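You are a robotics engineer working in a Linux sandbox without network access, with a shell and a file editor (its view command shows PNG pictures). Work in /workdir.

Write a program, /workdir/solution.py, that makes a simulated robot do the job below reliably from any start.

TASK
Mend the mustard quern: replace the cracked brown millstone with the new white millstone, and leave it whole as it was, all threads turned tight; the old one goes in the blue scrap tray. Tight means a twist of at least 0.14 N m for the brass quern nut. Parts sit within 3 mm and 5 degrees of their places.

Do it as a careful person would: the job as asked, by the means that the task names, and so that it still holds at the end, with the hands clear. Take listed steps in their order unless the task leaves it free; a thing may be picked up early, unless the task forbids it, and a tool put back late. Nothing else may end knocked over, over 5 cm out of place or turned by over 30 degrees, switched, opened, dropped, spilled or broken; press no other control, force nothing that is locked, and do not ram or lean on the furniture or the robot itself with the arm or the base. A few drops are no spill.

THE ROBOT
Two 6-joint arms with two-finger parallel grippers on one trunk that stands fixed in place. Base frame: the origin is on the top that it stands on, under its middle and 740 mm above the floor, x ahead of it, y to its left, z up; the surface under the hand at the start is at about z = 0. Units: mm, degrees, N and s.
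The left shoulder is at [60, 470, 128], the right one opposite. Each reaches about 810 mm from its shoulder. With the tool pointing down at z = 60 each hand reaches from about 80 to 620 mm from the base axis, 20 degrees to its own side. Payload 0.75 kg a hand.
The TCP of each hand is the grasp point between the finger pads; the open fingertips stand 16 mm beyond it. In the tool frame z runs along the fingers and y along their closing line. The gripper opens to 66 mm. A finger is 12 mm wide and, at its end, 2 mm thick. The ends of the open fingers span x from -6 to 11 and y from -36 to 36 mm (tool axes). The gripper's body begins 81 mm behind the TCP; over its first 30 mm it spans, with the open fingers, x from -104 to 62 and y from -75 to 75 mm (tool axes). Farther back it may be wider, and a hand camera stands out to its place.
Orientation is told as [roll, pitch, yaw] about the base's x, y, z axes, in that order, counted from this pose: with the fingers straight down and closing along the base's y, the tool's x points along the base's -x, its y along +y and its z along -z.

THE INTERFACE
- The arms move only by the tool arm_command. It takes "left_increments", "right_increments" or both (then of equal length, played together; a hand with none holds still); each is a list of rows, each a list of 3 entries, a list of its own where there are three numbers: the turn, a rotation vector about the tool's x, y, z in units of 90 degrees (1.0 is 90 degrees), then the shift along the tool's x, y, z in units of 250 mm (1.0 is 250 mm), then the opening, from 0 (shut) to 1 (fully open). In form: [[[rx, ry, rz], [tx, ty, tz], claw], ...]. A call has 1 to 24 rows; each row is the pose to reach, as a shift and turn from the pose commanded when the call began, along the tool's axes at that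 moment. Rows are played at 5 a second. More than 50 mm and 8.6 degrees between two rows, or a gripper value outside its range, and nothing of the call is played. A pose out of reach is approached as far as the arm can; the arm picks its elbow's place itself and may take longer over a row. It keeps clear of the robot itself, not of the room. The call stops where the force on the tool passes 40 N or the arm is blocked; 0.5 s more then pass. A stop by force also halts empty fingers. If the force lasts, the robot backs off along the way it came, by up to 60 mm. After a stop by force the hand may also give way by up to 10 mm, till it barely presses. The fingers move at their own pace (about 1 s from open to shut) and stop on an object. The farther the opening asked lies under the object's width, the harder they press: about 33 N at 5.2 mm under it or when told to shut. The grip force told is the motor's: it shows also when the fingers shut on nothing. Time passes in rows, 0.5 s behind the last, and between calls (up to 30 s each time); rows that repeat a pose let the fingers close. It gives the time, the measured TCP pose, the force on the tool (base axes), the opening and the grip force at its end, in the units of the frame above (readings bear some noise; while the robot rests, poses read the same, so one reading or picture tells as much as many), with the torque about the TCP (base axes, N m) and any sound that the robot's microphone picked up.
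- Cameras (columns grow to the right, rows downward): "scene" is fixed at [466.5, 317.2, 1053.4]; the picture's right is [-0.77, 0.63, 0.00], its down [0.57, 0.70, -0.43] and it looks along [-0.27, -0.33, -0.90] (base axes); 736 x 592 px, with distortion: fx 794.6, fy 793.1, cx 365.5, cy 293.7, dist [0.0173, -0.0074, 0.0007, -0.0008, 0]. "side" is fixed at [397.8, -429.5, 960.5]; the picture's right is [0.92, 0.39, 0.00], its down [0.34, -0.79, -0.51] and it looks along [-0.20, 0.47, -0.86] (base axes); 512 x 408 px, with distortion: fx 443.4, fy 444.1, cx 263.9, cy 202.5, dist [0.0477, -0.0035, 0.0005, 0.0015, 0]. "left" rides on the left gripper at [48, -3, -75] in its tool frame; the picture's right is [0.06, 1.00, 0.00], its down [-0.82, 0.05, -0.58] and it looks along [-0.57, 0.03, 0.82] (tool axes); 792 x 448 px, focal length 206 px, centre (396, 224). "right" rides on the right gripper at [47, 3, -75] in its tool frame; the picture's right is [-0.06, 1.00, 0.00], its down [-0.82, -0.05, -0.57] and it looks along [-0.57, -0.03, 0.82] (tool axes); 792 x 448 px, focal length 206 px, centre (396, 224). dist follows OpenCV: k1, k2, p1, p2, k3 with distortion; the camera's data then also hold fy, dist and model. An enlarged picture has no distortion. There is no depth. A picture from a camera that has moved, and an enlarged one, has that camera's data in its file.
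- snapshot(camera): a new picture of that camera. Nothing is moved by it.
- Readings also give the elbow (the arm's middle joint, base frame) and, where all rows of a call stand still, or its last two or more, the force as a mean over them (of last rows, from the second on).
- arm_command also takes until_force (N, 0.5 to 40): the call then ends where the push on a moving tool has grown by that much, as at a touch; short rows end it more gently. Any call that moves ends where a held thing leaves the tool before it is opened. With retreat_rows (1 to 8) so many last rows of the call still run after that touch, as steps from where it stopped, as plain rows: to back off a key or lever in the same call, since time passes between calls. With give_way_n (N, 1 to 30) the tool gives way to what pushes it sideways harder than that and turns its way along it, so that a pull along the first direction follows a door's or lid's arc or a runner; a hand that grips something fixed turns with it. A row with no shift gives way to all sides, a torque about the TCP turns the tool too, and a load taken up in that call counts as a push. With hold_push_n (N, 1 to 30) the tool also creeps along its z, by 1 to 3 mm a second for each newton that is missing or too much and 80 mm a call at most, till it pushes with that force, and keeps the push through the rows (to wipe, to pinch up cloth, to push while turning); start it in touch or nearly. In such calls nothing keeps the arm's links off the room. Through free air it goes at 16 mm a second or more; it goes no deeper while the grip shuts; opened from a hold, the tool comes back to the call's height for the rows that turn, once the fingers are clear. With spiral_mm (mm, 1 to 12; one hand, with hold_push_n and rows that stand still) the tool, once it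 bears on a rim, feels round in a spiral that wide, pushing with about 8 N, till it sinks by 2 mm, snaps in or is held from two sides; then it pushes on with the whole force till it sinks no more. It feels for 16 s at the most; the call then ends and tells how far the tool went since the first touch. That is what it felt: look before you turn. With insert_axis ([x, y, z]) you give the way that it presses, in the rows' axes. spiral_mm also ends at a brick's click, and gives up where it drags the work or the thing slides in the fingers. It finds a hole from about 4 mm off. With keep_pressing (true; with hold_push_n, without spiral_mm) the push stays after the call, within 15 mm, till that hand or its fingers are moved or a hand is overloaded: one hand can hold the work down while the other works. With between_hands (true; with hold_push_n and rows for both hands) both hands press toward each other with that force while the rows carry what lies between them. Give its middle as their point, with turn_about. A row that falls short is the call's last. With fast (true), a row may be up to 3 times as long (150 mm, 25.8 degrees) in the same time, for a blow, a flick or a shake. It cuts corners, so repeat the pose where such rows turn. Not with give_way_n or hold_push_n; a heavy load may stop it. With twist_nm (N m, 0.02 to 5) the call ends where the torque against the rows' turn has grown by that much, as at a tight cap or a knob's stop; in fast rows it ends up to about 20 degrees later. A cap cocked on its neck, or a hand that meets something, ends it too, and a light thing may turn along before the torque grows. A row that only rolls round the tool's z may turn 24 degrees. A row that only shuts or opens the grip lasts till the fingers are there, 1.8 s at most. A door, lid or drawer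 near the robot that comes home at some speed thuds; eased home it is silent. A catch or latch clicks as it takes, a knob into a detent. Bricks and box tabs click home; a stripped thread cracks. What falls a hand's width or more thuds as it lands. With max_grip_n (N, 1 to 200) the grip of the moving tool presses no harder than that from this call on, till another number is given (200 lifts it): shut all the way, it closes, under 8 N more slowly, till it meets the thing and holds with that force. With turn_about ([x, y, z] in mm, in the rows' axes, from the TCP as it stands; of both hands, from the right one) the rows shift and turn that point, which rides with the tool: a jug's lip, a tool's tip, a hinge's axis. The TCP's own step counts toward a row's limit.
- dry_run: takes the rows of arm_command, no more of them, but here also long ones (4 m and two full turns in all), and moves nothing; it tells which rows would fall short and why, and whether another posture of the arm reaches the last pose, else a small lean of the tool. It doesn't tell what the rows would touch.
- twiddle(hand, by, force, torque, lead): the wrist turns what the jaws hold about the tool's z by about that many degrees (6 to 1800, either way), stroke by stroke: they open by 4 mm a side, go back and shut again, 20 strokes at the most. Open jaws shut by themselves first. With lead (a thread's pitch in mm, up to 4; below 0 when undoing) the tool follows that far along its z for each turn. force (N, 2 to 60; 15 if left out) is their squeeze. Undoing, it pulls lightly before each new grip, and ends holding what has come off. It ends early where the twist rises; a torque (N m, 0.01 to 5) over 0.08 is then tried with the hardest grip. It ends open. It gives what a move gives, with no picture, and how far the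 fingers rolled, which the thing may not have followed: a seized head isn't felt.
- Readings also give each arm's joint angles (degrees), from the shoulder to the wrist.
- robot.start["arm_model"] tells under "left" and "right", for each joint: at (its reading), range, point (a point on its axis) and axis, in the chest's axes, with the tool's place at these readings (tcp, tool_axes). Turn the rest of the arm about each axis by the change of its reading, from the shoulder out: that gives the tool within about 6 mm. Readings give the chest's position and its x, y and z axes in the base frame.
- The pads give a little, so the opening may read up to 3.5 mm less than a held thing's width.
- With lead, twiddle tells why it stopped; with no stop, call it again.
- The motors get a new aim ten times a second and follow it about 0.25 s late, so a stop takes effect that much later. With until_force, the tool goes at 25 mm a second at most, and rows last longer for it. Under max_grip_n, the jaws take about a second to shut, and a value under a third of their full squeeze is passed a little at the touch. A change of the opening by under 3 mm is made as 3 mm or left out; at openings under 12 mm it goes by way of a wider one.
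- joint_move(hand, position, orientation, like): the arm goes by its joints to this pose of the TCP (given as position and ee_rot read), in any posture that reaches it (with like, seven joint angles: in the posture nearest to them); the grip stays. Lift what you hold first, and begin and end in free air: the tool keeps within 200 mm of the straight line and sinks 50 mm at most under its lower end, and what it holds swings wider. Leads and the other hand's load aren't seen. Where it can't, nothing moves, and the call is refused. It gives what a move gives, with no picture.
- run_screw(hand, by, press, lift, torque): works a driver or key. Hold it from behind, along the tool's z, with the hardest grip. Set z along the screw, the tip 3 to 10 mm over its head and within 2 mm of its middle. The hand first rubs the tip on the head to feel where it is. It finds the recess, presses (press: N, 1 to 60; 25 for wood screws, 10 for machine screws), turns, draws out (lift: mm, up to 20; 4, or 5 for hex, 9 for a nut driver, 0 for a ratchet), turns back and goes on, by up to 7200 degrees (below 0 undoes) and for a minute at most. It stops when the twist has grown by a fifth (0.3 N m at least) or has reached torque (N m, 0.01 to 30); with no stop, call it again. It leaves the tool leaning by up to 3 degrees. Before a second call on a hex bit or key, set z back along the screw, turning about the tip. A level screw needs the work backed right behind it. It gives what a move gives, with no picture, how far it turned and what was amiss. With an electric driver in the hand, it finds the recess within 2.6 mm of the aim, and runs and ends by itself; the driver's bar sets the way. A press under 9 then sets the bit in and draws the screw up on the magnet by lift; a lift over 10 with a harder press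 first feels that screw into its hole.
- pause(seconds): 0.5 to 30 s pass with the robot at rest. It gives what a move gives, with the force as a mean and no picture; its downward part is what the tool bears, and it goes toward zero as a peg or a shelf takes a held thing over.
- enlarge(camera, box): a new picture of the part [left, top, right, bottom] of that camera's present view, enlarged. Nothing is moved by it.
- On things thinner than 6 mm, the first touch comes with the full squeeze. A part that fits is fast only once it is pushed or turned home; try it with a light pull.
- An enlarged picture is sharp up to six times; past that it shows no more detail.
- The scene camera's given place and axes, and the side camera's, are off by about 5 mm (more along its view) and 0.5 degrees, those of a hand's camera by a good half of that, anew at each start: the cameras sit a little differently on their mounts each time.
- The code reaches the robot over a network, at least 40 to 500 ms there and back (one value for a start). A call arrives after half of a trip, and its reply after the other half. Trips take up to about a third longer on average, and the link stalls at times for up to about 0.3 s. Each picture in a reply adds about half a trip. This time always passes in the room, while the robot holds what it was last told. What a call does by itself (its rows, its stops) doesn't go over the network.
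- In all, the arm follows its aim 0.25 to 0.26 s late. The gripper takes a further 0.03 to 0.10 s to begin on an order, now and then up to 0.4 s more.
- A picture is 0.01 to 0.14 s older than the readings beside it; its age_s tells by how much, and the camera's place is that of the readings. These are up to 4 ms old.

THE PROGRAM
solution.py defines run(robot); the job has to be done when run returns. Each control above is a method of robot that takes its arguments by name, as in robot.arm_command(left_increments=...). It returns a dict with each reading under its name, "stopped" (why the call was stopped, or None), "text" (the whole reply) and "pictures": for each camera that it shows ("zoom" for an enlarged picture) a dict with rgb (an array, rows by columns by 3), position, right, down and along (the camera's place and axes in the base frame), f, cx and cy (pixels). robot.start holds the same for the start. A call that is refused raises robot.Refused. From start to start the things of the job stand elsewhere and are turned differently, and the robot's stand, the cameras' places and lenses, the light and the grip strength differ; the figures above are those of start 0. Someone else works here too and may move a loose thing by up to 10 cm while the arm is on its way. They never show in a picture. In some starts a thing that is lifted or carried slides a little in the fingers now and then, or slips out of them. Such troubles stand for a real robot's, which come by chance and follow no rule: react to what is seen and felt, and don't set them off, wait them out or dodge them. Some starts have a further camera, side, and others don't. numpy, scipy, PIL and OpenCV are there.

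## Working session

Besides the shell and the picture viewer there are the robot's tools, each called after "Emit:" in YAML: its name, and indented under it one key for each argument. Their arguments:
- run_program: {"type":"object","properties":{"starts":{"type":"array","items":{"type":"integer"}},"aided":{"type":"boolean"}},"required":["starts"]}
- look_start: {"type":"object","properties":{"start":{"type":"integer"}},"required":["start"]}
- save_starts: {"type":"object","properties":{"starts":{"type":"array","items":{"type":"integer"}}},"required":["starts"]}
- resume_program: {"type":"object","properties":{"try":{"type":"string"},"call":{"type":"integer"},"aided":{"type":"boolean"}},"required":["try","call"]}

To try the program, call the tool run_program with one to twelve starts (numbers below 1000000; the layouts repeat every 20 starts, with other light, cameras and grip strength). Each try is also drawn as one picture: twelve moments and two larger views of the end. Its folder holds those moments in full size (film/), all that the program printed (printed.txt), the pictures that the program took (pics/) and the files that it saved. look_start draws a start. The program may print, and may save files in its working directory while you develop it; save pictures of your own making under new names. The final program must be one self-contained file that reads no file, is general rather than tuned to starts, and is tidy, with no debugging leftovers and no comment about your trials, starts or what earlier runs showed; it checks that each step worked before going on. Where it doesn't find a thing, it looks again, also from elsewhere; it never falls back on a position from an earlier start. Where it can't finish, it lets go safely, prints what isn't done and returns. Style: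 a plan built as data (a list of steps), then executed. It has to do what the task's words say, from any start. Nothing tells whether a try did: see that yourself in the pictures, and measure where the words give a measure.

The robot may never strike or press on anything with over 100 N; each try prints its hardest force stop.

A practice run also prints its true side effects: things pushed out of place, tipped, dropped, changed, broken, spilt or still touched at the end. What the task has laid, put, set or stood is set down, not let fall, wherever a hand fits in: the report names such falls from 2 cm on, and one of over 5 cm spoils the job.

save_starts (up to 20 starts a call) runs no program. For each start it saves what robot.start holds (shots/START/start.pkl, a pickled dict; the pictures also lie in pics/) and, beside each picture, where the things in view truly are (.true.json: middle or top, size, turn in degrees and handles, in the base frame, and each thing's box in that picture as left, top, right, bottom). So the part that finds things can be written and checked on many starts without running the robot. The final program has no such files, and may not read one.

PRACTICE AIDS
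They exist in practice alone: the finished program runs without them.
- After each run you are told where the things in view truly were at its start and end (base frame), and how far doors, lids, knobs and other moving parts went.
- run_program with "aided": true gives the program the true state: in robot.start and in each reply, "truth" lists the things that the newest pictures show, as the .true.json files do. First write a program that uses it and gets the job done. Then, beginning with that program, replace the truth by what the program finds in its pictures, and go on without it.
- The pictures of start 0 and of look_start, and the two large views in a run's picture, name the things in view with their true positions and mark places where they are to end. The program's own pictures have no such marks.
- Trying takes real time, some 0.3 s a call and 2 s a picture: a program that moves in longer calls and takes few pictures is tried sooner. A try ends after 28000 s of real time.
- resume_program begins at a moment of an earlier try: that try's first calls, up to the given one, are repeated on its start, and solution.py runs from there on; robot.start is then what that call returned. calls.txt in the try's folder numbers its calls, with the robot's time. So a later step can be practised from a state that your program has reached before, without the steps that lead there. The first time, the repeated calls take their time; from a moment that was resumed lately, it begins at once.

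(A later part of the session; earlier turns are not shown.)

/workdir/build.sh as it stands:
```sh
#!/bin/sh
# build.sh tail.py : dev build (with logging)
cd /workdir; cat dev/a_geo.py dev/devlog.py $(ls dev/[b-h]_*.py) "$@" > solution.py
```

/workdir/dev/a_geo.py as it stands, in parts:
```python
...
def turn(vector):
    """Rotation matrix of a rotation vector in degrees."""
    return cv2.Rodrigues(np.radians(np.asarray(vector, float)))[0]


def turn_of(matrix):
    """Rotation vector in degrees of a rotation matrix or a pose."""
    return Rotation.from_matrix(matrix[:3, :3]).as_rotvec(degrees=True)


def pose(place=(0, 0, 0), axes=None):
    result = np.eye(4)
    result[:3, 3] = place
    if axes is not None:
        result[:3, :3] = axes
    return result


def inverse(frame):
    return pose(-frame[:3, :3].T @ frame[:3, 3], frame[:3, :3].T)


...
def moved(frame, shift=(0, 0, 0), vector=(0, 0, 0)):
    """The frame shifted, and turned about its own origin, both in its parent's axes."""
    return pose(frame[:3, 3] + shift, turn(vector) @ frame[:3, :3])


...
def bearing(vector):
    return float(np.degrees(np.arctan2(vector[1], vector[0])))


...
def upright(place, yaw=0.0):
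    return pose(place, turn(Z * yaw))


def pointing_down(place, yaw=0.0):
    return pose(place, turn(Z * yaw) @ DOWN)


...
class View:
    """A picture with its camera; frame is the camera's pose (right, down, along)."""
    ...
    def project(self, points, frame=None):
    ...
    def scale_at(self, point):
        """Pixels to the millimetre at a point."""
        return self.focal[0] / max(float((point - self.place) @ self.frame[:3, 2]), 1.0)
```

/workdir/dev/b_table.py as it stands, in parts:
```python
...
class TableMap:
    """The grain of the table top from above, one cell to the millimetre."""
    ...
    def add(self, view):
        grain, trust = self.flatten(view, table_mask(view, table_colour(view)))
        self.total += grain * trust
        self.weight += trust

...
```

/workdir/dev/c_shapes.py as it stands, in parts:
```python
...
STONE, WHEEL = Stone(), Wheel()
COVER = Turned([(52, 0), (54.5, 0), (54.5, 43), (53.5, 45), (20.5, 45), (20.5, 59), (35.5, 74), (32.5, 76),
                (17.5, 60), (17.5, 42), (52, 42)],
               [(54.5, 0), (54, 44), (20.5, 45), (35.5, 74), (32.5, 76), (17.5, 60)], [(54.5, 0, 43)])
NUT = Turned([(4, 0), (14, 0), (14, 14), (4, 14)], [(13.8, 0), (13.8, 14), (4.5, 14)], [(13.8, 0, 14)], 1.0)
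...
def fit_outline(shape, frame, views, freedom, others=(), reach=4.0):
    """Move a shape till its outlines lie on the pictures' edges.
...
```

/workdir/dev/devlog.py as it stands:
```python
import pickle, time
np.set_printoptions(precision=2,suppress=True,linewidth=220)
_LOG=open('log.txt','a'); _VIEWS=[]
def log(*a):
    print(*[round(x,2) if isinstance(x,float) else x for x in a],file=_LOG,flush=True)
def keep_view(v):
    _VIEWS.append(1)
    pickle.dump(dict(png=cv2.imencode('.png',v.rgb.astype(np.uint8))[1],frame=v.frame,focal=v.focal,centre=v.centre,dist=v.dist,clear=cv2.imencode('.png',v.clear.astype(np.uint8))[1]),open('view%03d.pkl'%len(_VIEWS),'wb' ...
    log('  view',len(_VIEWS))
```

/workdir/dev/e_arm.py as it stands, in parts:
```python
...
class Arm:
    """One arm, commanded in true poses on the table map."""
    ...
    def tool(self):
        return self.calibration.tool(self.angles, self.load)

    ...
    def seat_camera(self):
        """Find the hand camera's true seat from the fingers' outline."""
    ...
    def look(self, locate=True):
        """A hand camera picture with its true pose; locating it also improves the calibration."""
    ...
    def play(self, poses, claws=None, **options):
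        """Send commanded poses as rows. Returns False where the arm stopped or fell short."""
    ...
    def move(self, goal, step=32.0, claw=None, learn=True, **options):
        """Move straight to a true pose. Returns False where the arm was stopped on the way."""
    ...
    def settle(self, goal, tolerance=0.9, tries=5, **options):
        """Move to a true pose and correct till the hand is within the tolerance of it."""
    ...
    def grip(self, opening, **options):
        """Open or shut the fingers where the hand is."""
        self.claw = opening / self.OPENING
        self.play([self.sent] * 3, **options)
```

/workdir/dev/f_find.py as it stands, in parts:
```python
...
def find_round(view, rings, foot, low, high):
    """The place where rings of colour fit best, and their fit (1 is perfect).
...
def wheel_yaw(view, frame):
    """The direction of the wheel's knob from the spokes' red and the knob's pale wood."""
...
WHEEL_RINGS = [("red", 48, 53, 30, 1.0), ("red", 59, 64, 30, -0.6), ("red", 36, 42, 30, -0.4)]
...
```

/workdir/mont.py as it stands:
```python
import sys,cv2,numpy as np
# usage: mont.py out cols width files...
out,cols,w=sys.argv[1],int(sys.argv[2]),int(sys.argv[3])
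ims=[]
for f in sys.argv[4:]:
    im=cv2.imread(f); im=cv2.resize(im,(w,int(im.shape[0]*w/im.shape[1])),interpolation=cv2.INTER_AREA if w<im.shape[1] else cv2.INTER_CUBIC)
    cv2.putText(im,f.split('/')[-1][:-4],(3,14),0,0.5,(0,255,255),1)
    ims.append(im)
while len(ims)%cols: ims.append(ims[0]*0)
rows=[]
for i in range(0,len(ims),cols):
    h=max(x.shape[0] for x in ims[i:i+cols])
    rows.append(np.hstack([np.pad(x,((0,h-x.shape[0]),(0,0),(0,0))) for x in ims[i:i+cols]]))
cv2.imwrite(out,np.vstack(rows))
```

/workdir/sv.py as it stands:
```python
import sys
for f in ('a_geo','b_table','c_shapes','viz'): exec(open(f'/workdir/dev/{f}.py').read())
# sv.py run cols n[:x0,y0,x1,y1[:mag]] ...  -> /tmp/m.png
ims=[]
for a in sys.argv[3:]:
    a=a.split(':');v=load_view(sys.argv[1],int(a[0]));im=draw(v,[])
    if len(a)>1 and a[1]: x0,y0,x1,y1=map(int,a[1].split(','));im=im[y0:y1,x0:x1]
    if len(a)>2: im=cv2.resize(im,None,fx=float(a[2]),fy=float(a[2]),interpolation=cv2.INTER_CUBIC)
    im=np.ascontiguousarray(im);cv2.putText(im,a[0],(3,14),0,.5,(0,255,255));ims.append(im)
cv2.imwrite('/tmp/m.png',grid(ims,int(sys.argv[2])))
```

```bash
cd /workdir; python3 sv.py runs/008_start0 2 3 4 5 7; cat runs/008_start0/printed.txt | tail -30 | cut -c1-300
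```

```text
(no output)
```

View /tmp/m.png

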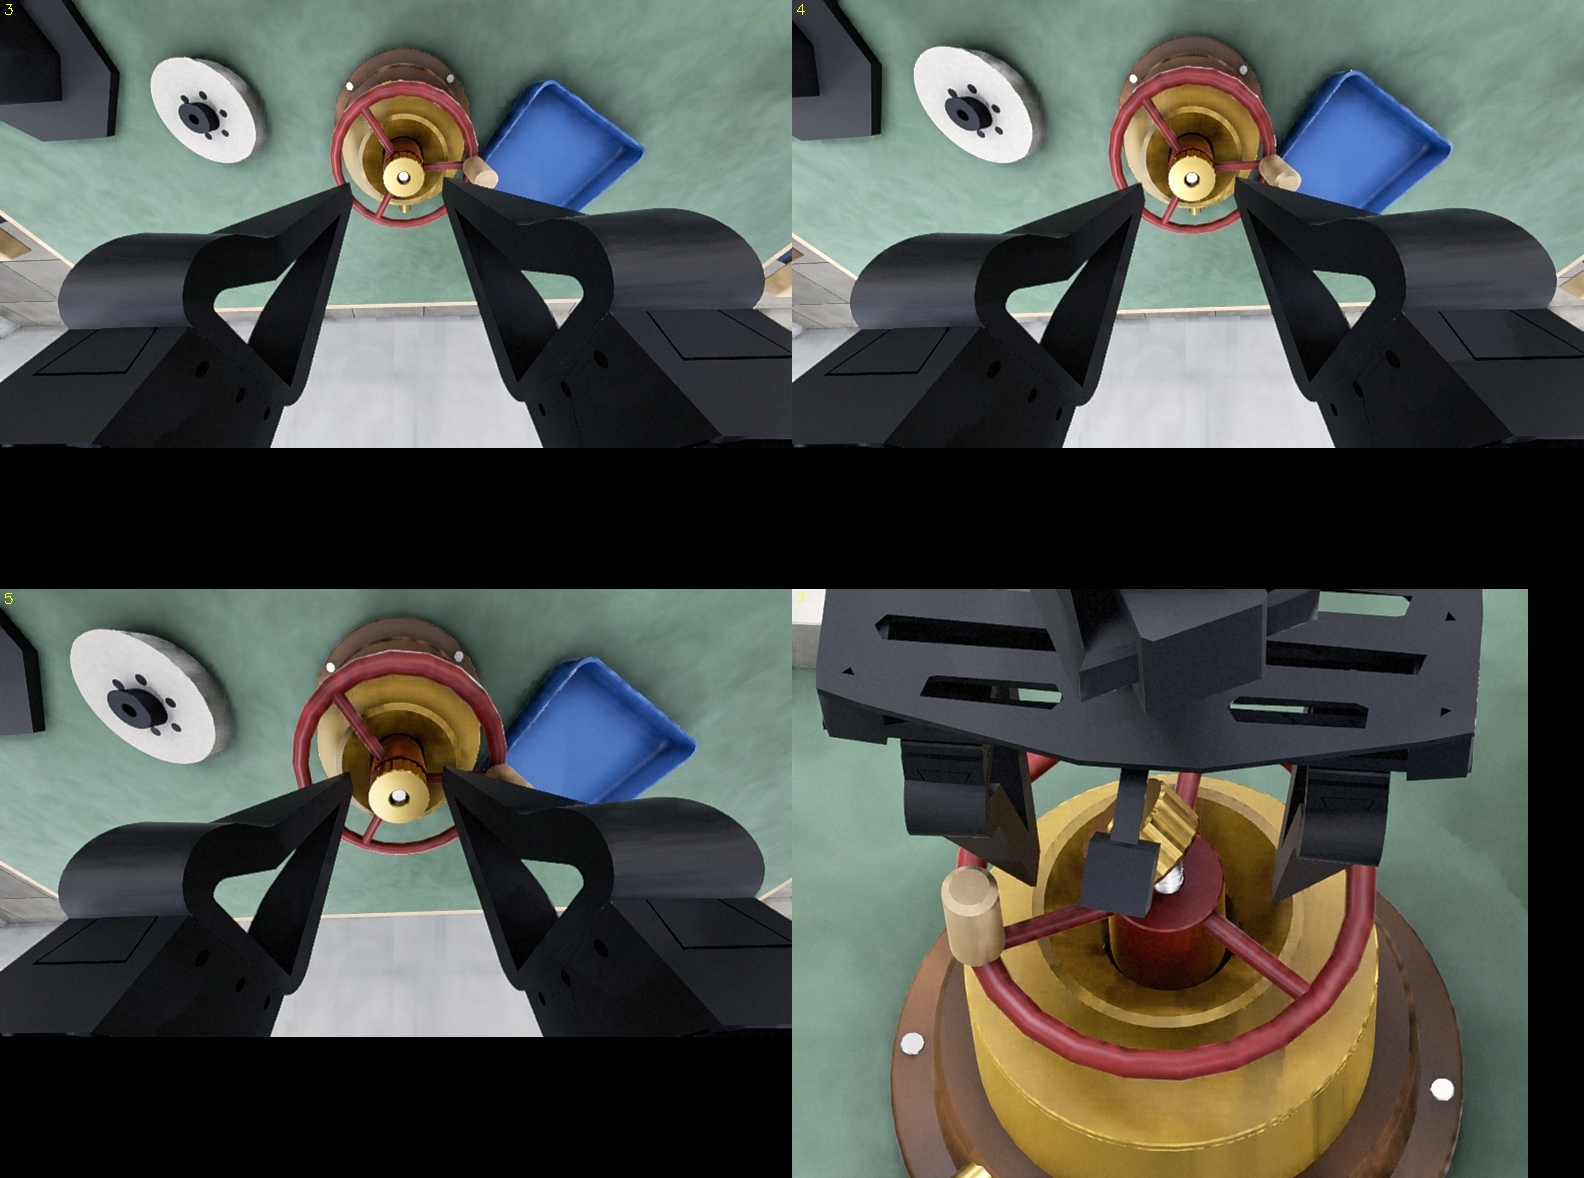

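```bash
cd /workdir; python3 - <<'E'
import json,glob
for s in range(20):
    T={}
    for f in sorted(glob.glob(f'shots/{s}/pics/*.true.json')):
        for t in json.load(open(f))['things']: T.setdefault(t['name'],t)
    g=lambda k:[t for n,t in T.items() if k in n]
    c=lambda t:(t.get('centre') or t.get('top'))
    o=[s]
    for k in ('nut','white','scrap','leaf'):
        for t in g(k): o.append((k,[int(x) for x in c(t)[:2]],int(t['yaw'])))
    print(*o,[n for n in T if not any(k in n for k in ('nut','white','scrap','leaf','cover','wheel','brown'))], json.load(open(f'shots/{s}/pics/000_scene.json'))['position'])
E
python3 mont.py /tmp/m.png 3 520 shots/{1,3,5,7,11,14}/pics/000_scene.png
```

```text
0 ('nut', [182, -70], 90) ('white', [147, -279], 156) ('scrap', [233, 105], 60) [] [466.5, 317.2, 1053.4]
1 ('nut', [268, -80], -90) ('white', [349, 152], -33) ('scrap', [312, -268], -67) ('scrap', [312, -268], -67) ('leaf', [579, -53], -99) [] [387.8, 120.8, 1012.0]
2 ('nut', [218, 70], -90) ('white', [290, 202], -172) ('scrap', [185, -180], -110) ('scrap', [185, -180], -110) ('leaf', [483, 86], -88) [] [-70.9, -150.9, 990.2]
3 ('nut', [168, 20], -90) ('white', [218, 174], 178) ('scrap', [197, -165], -77) ('scrap', [197, -165], -77) ('leaf', [444, -103], -88) [] [-82.3, 138.2, 997.2]
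4 ('nut', [182, -70], 90) ('white', [35, -167], 101) ('scrap', [248, 138], 91) [] [336.5, -64.2, 1075.3]
5 ('nut', [132, -20], 90) ('white', [7, -184], 152) ('scrap', [246, 202], 95) ('scrap', [246, 202], 95) [] [615.8, -61.6, 1338.1]
6 ('nut', [132, 30], 90) ('white', [126, -197], 79) ('scrap', [83, 235], 87) ('scrap', [83, 235], 87) [] [331.9, -1.6, 1088.9]
7 ('nut', [132, 30], 90) ('white', [167, -207], -41) ('scrap', [72, 237], 101) ('scrap', [72, 237], 101) [] [424.4, -78.6, 1083.1]
8 ('nut', [168, 20], -90) ('white', [308, 224], -36) ('scrap', [293, -185], -76) ('scrap', [293, -185], -76) ('leaf', [536, -33], -100) [] [29.9, 43.7, 1037.1]
9 ('nut', [218, -30], -90) ('white', [255, 183], -106) ('scrap', [243, -224], -109) ('scrap', [243, -224], -109) ('leaf', [529, -40], -70) [] [109.0, -14.0, 1020.2]
10 ('nut', [268, 20], -90) ('white', [164, 179], 97) ('scrap', [278, -178], -91) ('scrap', [278, -178], -91) ('leaf', [526, 138], -102) [] [-168.2, 98.8, 1388.9]
11 ('nut', [268, -80], -90) ('white', [212, 221], -50) ('scrap', [230, -239], -95) ('scrap', [230, -239], -95) ('leaf', [565, -31], -76) [] [-122.7, 36.3, 1048.4]
12 ('nut', [182, 30], 90) ('white', [72, -245], 3) ('scrap', [217, 269], 122) ('scrap', [217, 269], 122) [] [383.0, 247.6, 1035.5]
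13 ('nut', [132, 30], 90) ('white', [306, -140], -83) ('scrap', [61, 244], 62) ('scrap', [61, 244], 62) [] [508.9, -7.8, 1032.4]
14 ('nut', [268, -80], -90) ('white', [254, 104], 120) ('scrap', [210, -274], -95) ('scrap', [210, -274], -95) [] [-46.7, 55.2, 1101.1]
15 ('nut', [268, -80], -90) ('white', [249, 217], 61) ('scrap', [219, -261], -70) ('scrap', [219, -261], -70) ('leaf', [504, -93], -78) [] [290.9, 33.2, 1134.4]
16 ('nut', [132, -20], 90) ('white', [102, -261], -50) ('scrap', [195, 169], 123) ('scrap', [195, 169], 123) [] [360.0, -73.6, 1052.7]
17 ('nut', [132, -20], 90) ('white', [123, -280], 55) ('scrap', [67, 224], 68) [] [48.5, 97.6, 1149.8]
18 ('nut', [268, -80], -90) ('white', [278, 152], -147) ('scrap', [142, -258], -99) ('scrap', [142, -258], -99) ('leaf', [510, 34], -76) [] [-88.9, -23.9, 1097.8]
19 ('nut', [268, 20], -90) ('white', [137, 125], -80) ('scrap', [231, -174], -111) ('scrap', [231, -174], -111) ('leaf', [570, 64], -110) [] [-101.8, 132.7, 1035.6]
```

View /tmp/m.png

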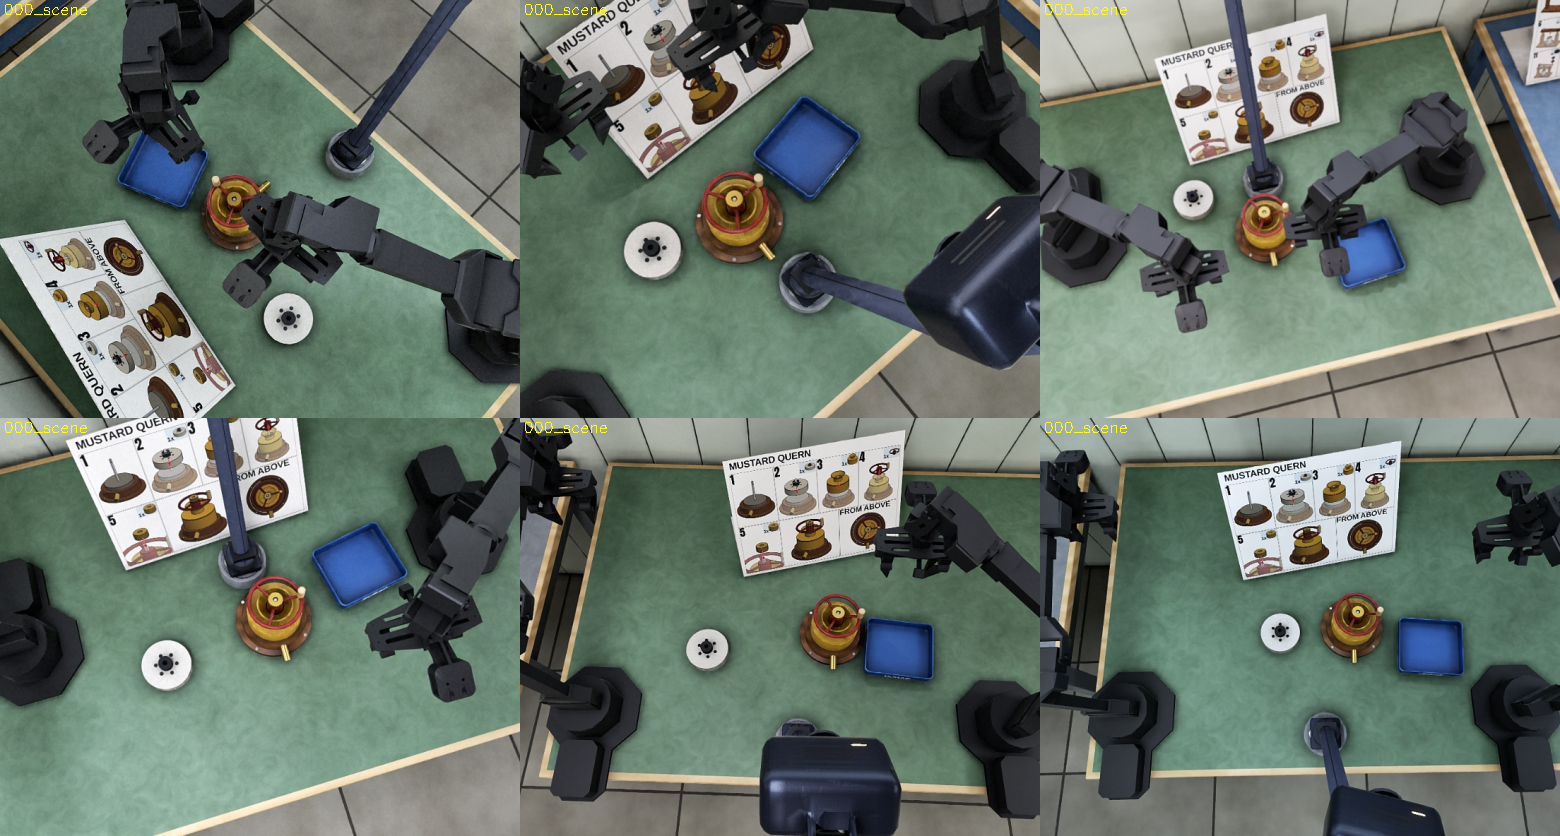

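```bash
cd /workdir; cut -c1-160 runs/008_start0/calls.txt | head -16; python3 - <<'E'
import pickle
s=pickle.load(open('/workdir/shots/0/start.pkl','rb'))
print([k for k in s]); print(s['arm_model']['right']['range'])
E
```

```text
1 2.5 s arm_command
2 5.5 s arm_command
3 5.6 s snapshot
4 5.8 s enlarge
5 6.2 s enlarge
6 6.6 s enlarge
7 7.0 s enlarge
8 10.7 s arm_command
9 10.8 s snapshot
10 11.0 s snapshot
11 15.4 s arm_command
12 15.5 s snapshot
13 19.9 s arm_command
14 23.3 s arm_command
15 23.4 s snapshot
16 26.0 s arm_command
['stopped', 'text', 'time_s', 'left_position', 'left_ee_rot', 'left_contact_force', 'left_ft_torque', 'left_gripper_width', 'left_gripper_force', 'left_joint angles', 'left_elbow', 'right_position', 'right_ee_rot', 'right_contact_force', 'right_ft_torque', 'right_gripper_width', 'right_gripper_force', 'right_joint angles', 'right_elbow', 'chest position', 'chest axes', 'pictures', 'arm_model']
[[-175.0, 175.0], [-104.0, 70.0], [0.0, 0.0], [2.0, 178.0], [-175.0, 175.0], [-105.0, 126.0], [-175.0, 175.0]]
```

```bash
cd /workdir; cat >> dev/devlog.py <<'E'
import os, io
class Counted:
    def __init__(s,robot,n=0): s.__dict__.update(_r=robot,n=n,start=robot.start,Refused=robot.Refused,last=None)
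    def __getattr__(s,name):
        f=getattr(s._r,name)
        def g(**k):
            s.n+=1; s.last=f(**k); return s.last
        return g
def _named():
    return {k:v for k,v in globals().items() if (isinstance(v,type) and v.__module__==__name__) or (k.isupper() and type(v).__module__==__name__) or (callable(v) and getattr(v,'__module__',0)==__name__)}
def save_state(obj,robot,tag):
    ids={id(v):k for k,v in _named().items()}; ids[id(robot)]='@robot'
    class P(pickle.Pickler):
        def persistent_id(s,o):
            if isinstance(o,np.ndarray) and o.shape==(920,1240,3): return '@points'
            if isinstance(o,np.ndarray) and o.shape==(920,1240):
                import hashlib; h='map_'+hashlib.md5(o.tobytes()).hexdigest()[:8]+'.npy'
                if not os.path.exists(h): np.save(h,o.astype(np.float16))
                return '@'+h
            return ids.get(id(o))
        def reducer_override(s,o):
            if isinstance(o,View):
                d={k:v for k,v in o.__dict__.items() if k!='maps'}; d['rgb']=o.rgb.astype(np.uint8); d['clear']=o.clear.astype(np.uint8)
                return _unview,(d,)
            return NotImplemented
    P(open(f'state_{tag}.pkl','wb')).dump((robot.n,len(_VIEWS),obj)); log('== STATE',tag,'call',robot.n)
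def _unview(d):
    v=View.__new__(View); v.__dict__.update(d); v.rgb=v.rgb.astype(np.float32); v.clear=v.clear.astype(np.float32); return v
def load_state(path,robot):
    class U(pickle.Unpickler):
        def persistent_load(s,k):
            if k=='@robot': return robot
            if k=='@points': return TableMap().points
            if k.startswith('@map'): return np.load(os.path.join(os.path.dirname(path),k[1:])).astype(np.float32)
            return globals()[k]
    n,v,obj=U(open(path,'rb')).load()
    if robot is not None: robot.n=n
    return obj
def resumed(robot):
    if robot.start.get('time_s',1)>0: return load_state(open('/workdir/dev/resume.txt').read().strip(),robot)
def truth(robot,fresh=False,only=''):
    r=robot.snapshot(camera='scene') if fresh or 'truth' not in (robot.last or {}) else robot.last
    log('  TRUTH',*[(t['name'].split()[1][:5],*t['centre'],'y',t['yaw'],'t',t['tilt']) for t in r.get('truth',[]) if 'centre' in t and 'leaf' not in t['name'] and 'tray' not in t['name'] and (not only or any(o in t['name'] for o in only.split()))])
def tell(a,t):
    r=a.reply;s=a.side;log(t,r['time_s'],'tool',a.tool[:3,3],'w',a.width,r[s+'_gripper_force'],'F',a.force,r[s+'_ft_torque'],r['stopped'] or '',*[l for l in r['text'].split('\n') if not l.startswith(('left_','right_','chest','time')) and 'joints allow' not in l])
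def zoom_at(robot,sc,p,half=75):
    c=sc.project(p);h=half*sc.scale_at(p)
    v=View(robot.enlarge(camera='scene',box=[max(0,int(c[0]-h*1.24)),max(0,int(c[1]-h)),min(736,int(c[0]+h*1.24)),min(592,int(c[1]+h))])['pictures']['zoom']);keep_view(v);return v
E
cat > dev/x5.py <<'E'
def run(robot):
    robot=Counted(robot)
    log('can read',os.path.exists('/workdir/dev/x5.py'),os.getcwd(),__name__)
    side='right'
    M=TableMap()
    arms={h:Arm(robot,h,M) for h in ('left','right')}
    for a in arms.values(): a.move(pointing_down([330,a.sign*440,290]))
    sc=View(robot.snapshot(camera='scene')['pictures']['scene'])
    for x in (0,368):
        for y in (0,296):
            M.add(View(robot.enlarge(camera='scene',box=[x,y,x+368,y+296])['pictures']['zoom']))
    a=arms[side];sg=a.sign
    q,s=find_round(sc,WHEEL_RINGS,90,[60,-300],[450,300]);log('wheel',q,s);q[2]=0
    a.move(pointing_down(q+[100,sg*200,200]));a.seat_camera();a.look()
    a.move(pointing_down(q+[100,sg*200,100],-sg*50));a.look()
    a.move(pointing_down(q+[100,sg*200,200]))
    a.move(pointing_down(q+[0,0,190],80),claw=36/66);v1=a.look()
    a.move(pointing_down(q+[0,0,185],-80));v=a.look()
    N,s=fit_outline(NUT,upright(q+126*Z),[v,v1],[5,5,1,0,0,0],reach=6);log('nut',N[:3,3],s);q=N[:3,3]*[1,1,0]
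    ang,kn=wheel_yaw(v,upright(q+90*Z));log(ang,kn)
    W,s=fit_outline(WHEEL,upright(q+90*Z,ang[np.argmax(kn)]),[v,v1],[1,1,1,0,0,4],[(NUT,N)]);log('wheel',W[:3,3],turn_of(W),s)
    a.settle(pointing_down(q+[0,0,165],-80),tries=2);a.settle(pointing_down(N[:3,3]+19.5*Z,-80),tries=3);tell(a,'at nut')
    save_state((arms,sc,N,W),robot,'atnut')
    home=a.sent;w=36/66
    roll=lambda f,d:f@pose(axes=turn(Z*d))
    for i in range(14):
        up=moved(home,8*Z);z0=a.tool[2,3]
        a.play([home]+[roll(home,-20*k) for k in range(1,11)],[0]*11);tell(a,'turned')
        if i==0: log([k for k in a.reply])
        a.play([roll(up,-200)]*2);tell(a,' pulled');truth(robot,only='nut wheel')
        if a.tool[2,3]>z0+3.5: break
        a.play([roll(home,-200)]*2+[roll(home,-200+20*k) for k in range(1,11)],[0,w]+[w]*10);tell(a,' back')
    a.move(moved(a.tool,25*Z));v=a.look();truth(robot,True)
    save_state((arms,sc,N,W),robot,'nutup')
    zoom_at(robot,sc,q+120*Z)
E
./build.sh dev/x5.py
```

```text
(no output)
```

Emit:
run_program:
  starts: [0]
  aided: true

```text
start 0: the program ran to its end; ended at 125 s after 59 calls; force stops 0; side effects: quern nut is still touched; picture: runs/009_start0/film.png
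truly, at the start (base frame, mm): new white millstone middle [147.0, -279.0, 21.0], turned 156.0 degrees; yellow stone cover middle [182.0, -70.0, 73.0], turned 90.0 degrees; red hand wheel middle [182.0, -69.0, 122.0], turned 90.0 degrees; brass quern nut middle [182.0, -70.0, 133.0], turned 90.0 degrees; quern scrap top [233.0, 105.0, 4.0], turned 60.0 degrees
truly, at the end (base frame, mm): new white millstone middle [147.0, -279.0, 21.0], turned 156.0 degrees; yellow stone cover middle [182.0, -70.0, 73.0], turned 90.0 degrees; red hand wheel middle [182.0, -69.0, 122.0], turned 90.0 degrees; brass quern nut middle [181.0, -71.0, 170.0], turned 103.0 degrees; cracked brown millstone middle [182.0, -70.0, 69.0], turned 90.0 degrees; quern scrap top [233.0, 105.0, 4.0], turned 60.0 degrees; blue scrap tray middle [233.0, 105.0, 15.0], turned 60.0 degrees; quern leaflet middle [-166.0, 38.0, 133.0], turned 89.0 degrees
```

```bash
cd /workdir; grep -v settle runs/009_start0/log.txt | cut -c1-260; ls runs/009_start0
```

```text
can read True /workdir/runs/009_start0 <run_path>
wheel [190. -74.  90.] 0.72
seat right [ 0.64  0.64 -0.59] [ 0.2  -0.05  0.02] 1.0
  look right news [18.72 -4.55 -0.22 -5.92  0.63  0.56] 5.41 [364.     1.     0.41   0.82] rest [ 0.01 -0.    0.01] [-0.01  0.    0.  ]
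  view 1
  look right news [-0.06 -1.4   0.4   0.06  0.03 -0.21] 4.14 [333.     0.99   0.41   0.8 ] rest [ 0.11 -0.29  0.12] [-0.03 -0.01 -0.06]
  view 2
  look right news [-3.81 -2.06 -1.14 -0.06  0.24 -0.01] 4.8 [226.     0.97   0.48   0.81] rest [-0.11 -0.05 -0.07] [ 0.02  0.1  -0.03]
  view 3
  look right news [ 0.82 -0.46 -0.19  0.19  0.18  0.02] 2.2 [248.     1.     0.45   0.76] rest [ 0.09 -0.01 -0.18] [0.03 0.02 0.01]
  view 4
nut [190.93 -73.27 124.5 ] 0.87
[ 88.5 208.5 328.5] [0.93 0.29 0.29]
wheel [191.54 -73.57  89.29] [ 0.   -0.   91.11] 0.78
at nut 44.7 tool [191.39 -72.84 143.02] w 36.0 0.1 F [ 0.7  0.6 -0.3] [0.08, 0.04, 0.0] 
== STATE atnut call 23
turned 47.7 tool [190.9  -72.24 143.96] w 25.0 33.2 F [1.4 4.2 0.4] [0.06, 0.18, 0.0] 
['stopped', 'text', 'time_s', 'left_position', 'left_ee_rot', 'left_contact_force', 'left_ft_torque', 'left_gripper_width', 'left_gripper_force', 'left_joint angles', 'left_elbow', 'right_position', 'right_ee_rot', 'right_contact_force', 'right_ft_torque', 'ri
 pulled 48.7 tool [190.91 -72.25 144.13] w 25.0 32.8 F [  0.8   6.9 -17.9] [0.51, 0.02, 0.03] 
  TRUTH ('hand', 182.0, -69.0, 122.0, 'y', 90.0, 't', 0) ('quern', 182.0, -70.0, 134.0, 'y', -82.0, 't', 0)
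 back 51.9 tool [191.03 -73.05 142.79] w 36.0 0.2 F [ 0.4  1.3 -1. ] [-0.11, 0.05, 0.02] 
turned 54.9 tool [191.31 -72.74 143.54] w 26.9 33.5 F [ 1.2  0.5 -0.5] [0.14, -0.01, -0.05] 
 pulled 55.9 tool [191.35 -72.84 143.73] w 26.9 32.9 F [  1.5   5.7 -16.1] [0.33, -0.01, -0.06] 
  TRUTH ('hand', 182.0, -69.0, 122.0, 'y', 90.0, 't', 0) ('quern', 182.0, -70.0, 135.0, 'y', 117.0, 't', 0)
 back 59.3 tool [190.08 -72.49 141.92] w 36.0 0.1 F [0.9 3.4 1.1] [-0.05, 0.03, 0.05] 
turned 62.5 tool [191.1  -72.95 142.54] w 25.2 32.9 F [ 1.2  1.8 -0.1] [0.16, -0.01, -0.05] 
 pulled 63.5 tool [191.24 -73.06 143.04] w 25.2 32.9 F [  0.8   2.6 -15.4] [0.42, -0.03, -0.1] 
  TRUTH ('hand', 182.0, -69.0, 122.0, 'y', 90.0, 't', 0) ('quern', 182.0, -70.0, 135.0, 'y', -41.0, 't', 0)
 back 67.0 tool [190.98 -72.47 141.86] w 36.0 0.0 F [1.4 2.8 0.1] [-0.02, -0.01, -0.01] 
turned 70.0 tool [191.31 -72.75 142.47] w 26.6 33.4 F [ 0.1  1.9 -0.9] [0.21, -0.21, -0.04] 
 pulled 71.0 tool [192.77 -74.84 143.69] w 25.4 32.0 F [  2.4   3.  -11.4] [0.18, 0.06, 0.01] 
  TRUTH ('hand', 182.0, -69.0, 122.0, 'y', 90.0, 't', 0) ('quern', 182.0, -70.0, 136.0, 'y', 147.0, 't', 0)
 back 74.2 tool [191.48 -72.86 142.17] w 36.0 0.0 F [ 0.   1.4 -1. ] [0.13, -0.05, -0.01] 
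turned 77.2 tool [191.53 -72.74 143.1 ] w 26.9 32.9 F [0.4 3.  2.5] [-0.1, -0.11, -0.03] 
 pulled 78.2 tool [191.43 -72.84 143.2 ] w 26.9 32.7 F [  2.    5.4 -17.1] [0.36, -0.03, -0.05] 
  TRUTH ('hand', 182.0, -69.0, 122.0, 'y', 90.0, 't', 0) ('quern', 182.0, -70.0, 137.0, 'y', -14.0, 't', 0)
 back 81.4 tool [191.3  -72.55 143.24] w 36.0 0.0 F [0.9 4.  0.7] [-0.05, 0.08, 0.01] 
turned 84.5 tool [191.31 -72.54 143.83] w 25.0 33.1 F [ 1.5  4.6 -0.2] [-0.15, -0.03, 0.0] 
 pulled 85.5 tool [191.32 -72.54 143.96] w 25.0 33.0 F [  2.2   2.8 -18.7] [0.37, -0.02, -0.07] 
  TRUTH ('hand', 182.0, -69.0, 122.0, 'y', 90.0, 't', 0) ('quern', 182.0, -70.0, 137.0, 'y', -175.0, 't', 0)
 back 88.7 tool [190.52 -72.66 143.64] w 36.0 0.1 F [ 0.8  1.1 -0.9] [0.11, 0.03, -0.03] 
turned 91.7 tool [191.22 -72.64 144.33] w 26.9 32.8 F [0.4 2.2 0.3] [0.05, 0.04, -0.03] 
 pulled 92.7 tool [191.24 -72.73 144.46] w 26.9 33.0 F [  1.5   4.  -17.2] [0.33, 0.04, -0.02] 
  TRUTH ('hand', 182.0, -69.0, 122.0, 'y', 90.0, 't', 0) ('quern', 182.0, -70.0, 138.0, 'y', 24.0, 't', 0)
 back 96.0 tool [190.61 -71.96 144.59] w 35.8 0.1 F [ 0.   2.5 -0.2] [0.06, -0.04, -0.03] 
turned 99.0 tool [191.55 -73.73 145.28] w 25.4 32.6 F [0.3 2.1 3.8] [-0.22, 0.1, -0.02] 
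 pulled 100.0 tool [191.77 -74.12 145.52] w 25.2 33.1 F [  0.3   1.7 -16. ] [0.35, -0.06, -0.05] 
  TRUTH ('hand', 182.0, -69.0, 122.0, 'y', 90.0, 't', 0) ('quern', 182.0, -70.0, 139.0, 'y', -133.0, 't', 0)
 back 103.2 tool [191.6  -72.83 144.99] w 36.2 0.1 F [1.1 2.2 0. ] [0.11, -0.06, -0.04] 
turned 106.2 tool [191.12 -72.42 145.66] w 26.6 33.2 F [1.2 0.1 1.7] [0.07, 0.19, -0.03] 
 pulled 107.2 tool [191.14 -72.53 145.82] w 26.6 32.9 F [ -0.7   3.  -15. ] [0.33, 0.07, -0.02] 
  TRUTH ('hand', 182.0, -69.0, 122.0, 'y', 90.0, 't', 0) ('quern', 182.0, -70.0, 140.0, 'y', 66.0, 't', 0)
 back 110.4 tool [190.5  -72.35 143.68] w 36.5 0.1 F [1.  4.1 1.5] [-0.15, -0.02, 0.0] 
turned 113.4 tool [191.92 -73.94 144.18] w 25.4 32.9 F [0.8 0.8 0.5] [-0.14, -0.02, -0.02] 
 pulled 114.4 tool [192.13 -74.44 144.62] w 25.2 32.5 F [  1.5   2.2 -15.5] [0.28, -0.13, -0.04] 
  TRUTH ('hand', 182.0, -69.0, 122.0, 'y', 90.0, 't', 0) ('quern', 182.0, -70.0, 140.0, 'y', -88.0, 't', 0)
 back 117.6 tool [190.79 -72.05 144.74] w 36.0 0.0 F [0.4 3.1 1.3] [-0.09, 0.06, -0.01] 
turned 120.7 tool [192.63 -74.41 145.28] w 25.2 32.4 F [ 0.7 -1.3 -1.2] [-0.07, 0.09, -0.04] 
 pulled 121.8 tool [191.75 -74.4  150.44] w 25.2 33.2 F [-0.8 -2.7 -3.2] [0.1, -0.04, 0.02] 
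  TRUTH ('hand', 182.0, -69.0, 122.0, 'y', 90.0, 't', 0) ('quern', 181.0, -70.0, 146.0, 'y', 103.0, 't', 0)
  look right news [ 0.8   0.17 -0.24  0.03  0.16  0.03] 4.17 [310.     1.     0.39   0.76] rest [ 0.17  0.09 -0.13] [0.01 0.08 0.02]
  view 5
  TRUTH ('white', 147.0, -279.0, 21.0, 'y', 156.0, 't', 0) ('stone', 182.0, -70.0, 73.0, 'y', 90.0, 't', 0) ('hand', 182.0, -69.0, 122.0, 'y', 90.0, 't', 0) ('quern', 181.0, -71.0, 170.0, 'y', 103.0, 't', 0) ('brown', 182.0, -70.0, 69.0, 'y', 90.0, 't', 0)
== STATE nutup call 58
  view 6
calls.txt
film
film.png
log.txt
map_5fbd1090.npy
map_f7f06908.npy
pics
printed.txt
solution.py
state_atnut.pkl
state_nutup.pkl
view001.pkl
view002.pkl
view003.pkl
view004.pkl
view005.pkl
view006.pkl
```

```bash
cd /workdir
echo /workdir/runs/009_start0/state_nutup.pkl > dev/resume.txt
cat > dev/x6.py <<'E'
def run(robot):
    robot=Counted(robot)
    arms,sc,N,W=resumed(robot)
    a=arms['right'];q=W[:3,3]*[1,1,0]
    v=a.look(False)
    H,s=fit_outline(NUT,upright(a.tool[:3,3]-12*Z),[v],[2,2,4,3,3,0]);log('nut in hand',(inverse(a.tool)@H)[:3,3],turn_of(H),s)
    h=a.tool[2,3]-H[2,3]
    a.move(pointing_down(q+[0,0,190],60));a.move(pointing_down([310,-170,190],30));a.move(pointing_down([310,-170,h+12],30));a.look()
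    a.move(pointing_down([310,-170,h-2],30),learn=False);tell(a,'down');truth(robot,only='nut');a.grip(40);truth(robot,only='nut')
    a.move(pointing_down([310,-170,190],30))
    yaw=bearing(W[:3,0])+180+120
    a.move(pointing_down(q+[0,0,180],yaw),claw=44/66);v=a.look()
    W,s=fit_outline(WHEEL,W,[v],[2,2,1,0,0,4]);log('wheel',W[:3,3],turn_of(W),s)
    G=pointing_down(W[:3,3]+35*Z,bearing(W[:3,0])+300)
    a.settle(moved(G,25*Z),tries=2);a.settle(G,tries=2);tell(a,'at wheel');truth(robot,only='wheel')
    a.grip(0);tell(a,'gripped');truth(robot,only='wheel');a.look(False)
    a.move(moved(G,65*Z),learn=False);tell(a,'lifted');truth(robot,only='wheel');v=a.look()
    H,s=fit_outline(WHEEL,a.tool@inverse(G)@W,[v],[2,2,3,4,4,4]);log('wheel in hand',(inverse(a.tool)@H)[:3,3],turn_of(H),s)
    hold=inverse(H)@a.tool
    P=upright([300,-300,0],bearing(H[:3,0]))
    a.move(moved(P@hold,150*Z));a.move(moved(P@hold,12*Z));a.look();a.move(moved(P@hold,-2*Z),learn=False);tell(a,'down');truth(robot,only='wheel');a.grip(44);truth(robot,only='wheel')
    a.move(moved(P@hold,150*Z));truth(robot,only='wheel')
    a.move(pointing_down(q+[0,0,170],-60));v1=a.look()
    a.move(pointing_down(q+[0,0,160],30));v=a.look()
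    C,s=fit_outline(COVER,upright(q+35*Z),[v,v1],[3,3,2,0,0,0]);log('cover',C[:3,3],s)
    for b in ([330,60,330,330],[350,100,440,190]): keep_view(View(robot.enlarge(camera='right',box=[300,80,500,240])['pictures']['zoom']));break
    save_state((arms,sc,N,W,C),robot,'cover')
    a.move(pointing_down(q+[100,-150,200],30));zoom_at(robot,sc,q+80*Z)
E
./build.sh dev/x6.py
```

```text
(no output)
```

Emit:
resume_program:
  try: "009_start0"
  call: 58
  aided: true

```text
start 0: the program ran to its end; ended at 187 s after 31 calls; force stops 0; side effects: none; picture: runs/010_start0/film.png
truly, at the start (base frame, mm): new white millstone middle [147.0, -279.0, 21.0], turned 156.0 degrees; yellow stone cover middle [182.0, -70.0, 73.0], turned 90.0 degrees; red hand wheel middle [182.0, -69.0, 122.0], turned 90.0 degrees; brass quern nut middle [182.0, -70.0, 133.0], turned 90.0 degrees; quern scrap top [233.0, 105.0, 4.0], turned 60.0 degrees
truly, at the end (base frame, mm): new white millstone middle [147.0, -279.0, 21.0], turned 156.0 degrees; yellow stone cover middle [182.0, -70.0, 73.0], turned 90.0 degrees; red hand wheel middle [290.0, -297.0, 32.0], turned 92.0 degrees; brass quern nut middle [302.0, -167.0, 7.0], turned 11.0 degrees; cracked brown millstone middle [182.0, -70.0, 69.0], turned 90.0 degrees; quern scrap top [233.0, 105.0, 4.0], turned 60.0 degrees; blue scrap tray middle [233.0, 105.0, 15.0], turned 60.0 degrees
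```

```bash
cd /workdir; grep -v settle runs/010_start0/log.txt | cut -c1-220; python3 sv.py runs/010_start0 2 1:200,60,600,300:2 4:200,40,600,280:2 5:200,40,600,280:2 8:200,40,600,280:2 9 10
```

```text
  view 1
nut in hand [-3.14  0.15 13.74] [ 2.3   1.61 -0.  ] 0.96
  look right news [ 1.02  0.24  0.38 -0.03 -0.08 -0.09] 6.58 [78.    1.    0.28  0.78] rest [ 0.66 -0.17  0.25] [-0.04 -0.07 -0.06]
  view 2
down 137.5 tool [ 310.07 -170.23   16.64] w 25.2 33.4 F [-2.3 -1.8  4. ] [0.03, -0.05, 0.0] 
  TRUTH ('quern', 302.0, -167.0, 11.0, 'y', 13.0, 't', 1)
  TRUTH ('quern', 302.0, -167.0, 7.0, 'y', 11.0, 't', 0)
  look right news [ 0.7   0.54  0.42 -0.01  0.2  -0.04] 7.32 [410.     0.97   0.39   0.8 ] rest [0.19 0.27 0.16] [ 0.01  0.13 -0.03]
  view 3
wheel [191.58 -72.64  89.27] [ 0.   -0.   90.58] 0.77
at wheel 153.0 tool [190.67 -73.6  124.3 ] w 44.4 0.1 F [ 0.1 -1.4 -0.8] [-0.03, 0.04, 0.01] 
  TRUTH ('hand', 182.0, -69.0, 122.0, 'y', 90.0, 't', 0)
gripped 154.6 tool [190.87 -73.29 124.29] w 27.8 33.5 F [ 0.4  1.  -0.6] [-0.1, 0.1, 0.0] 
  TRUTH ('hand', 182.0, -69.0, 122.0, 'y', 91.0, 't', 0)
  view 4
lifted 157.3 tool [191.17 -72.68 185.54] w 27.6 32.5 F [ 0.2 -0.3 -2.3] [0.09, -0.02, 0.02] 
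  TRUTH ('hand', 183.0, -69.0, 183.0, 'y', 92.0, 't', 0)
  look right news [-0.03  0.4   0.2   0.04  0.15 -0.04] 3.31 [359.     0.99   0.43   0.8 ] rest [-0.2   0.27  0.07] [ 0.04  0.11 -0.03]
  view 5
wheel in hand [-2.2  -0.08 34.59] [-0.37 -0.09 92.63] 0.87
  look right news [ 0.15 -0.02 -0.32 -0.23 -0.18 -0.04] 8.02 [102.     0.97   0.39   0.81] rest [ 0.34 -0.36 -0.08] [-0.17 -0.12 -0.02]
  view 6
down 166.9 tool [ 299.4  -300.32   34.48] w 27.6 33.3 F [-1.9 -1.3  3.3] [-0.12, -0.04, 0.0] 
  TRUTH ('hand', 290.0, -297.0, 32.0, 'y', 92.0, 't', 0)
  TRUTH ('hand', 290.0, -297.0, 32.0, 'y', 92.0, 't', 0)
  TRUTH ('hand', 290.0, -297.0, 32.0, 'y', 92.0, 't', 0)
  look right news [-0.57 -0.13 -0.14  0.03 -0.09  0.04] 2.13 [314.     0.95   0.4    0.75] rest [-0.19 -0.02 -0.11] [ 0.02 -0.04  0.03]
  view 7
  look right news [ 0.19  0.1   0.46  0.    0.12 -0.04] 3.1 [344.     0.98   0.47   0.76] rest [-0.01  0.05  0.3 ] [ 0.01  0.09 -0.04]
  view 8
cover [191.19 -73.1   37.18] 0.69
  view 9
== STATE cover call 87
  view 10
```

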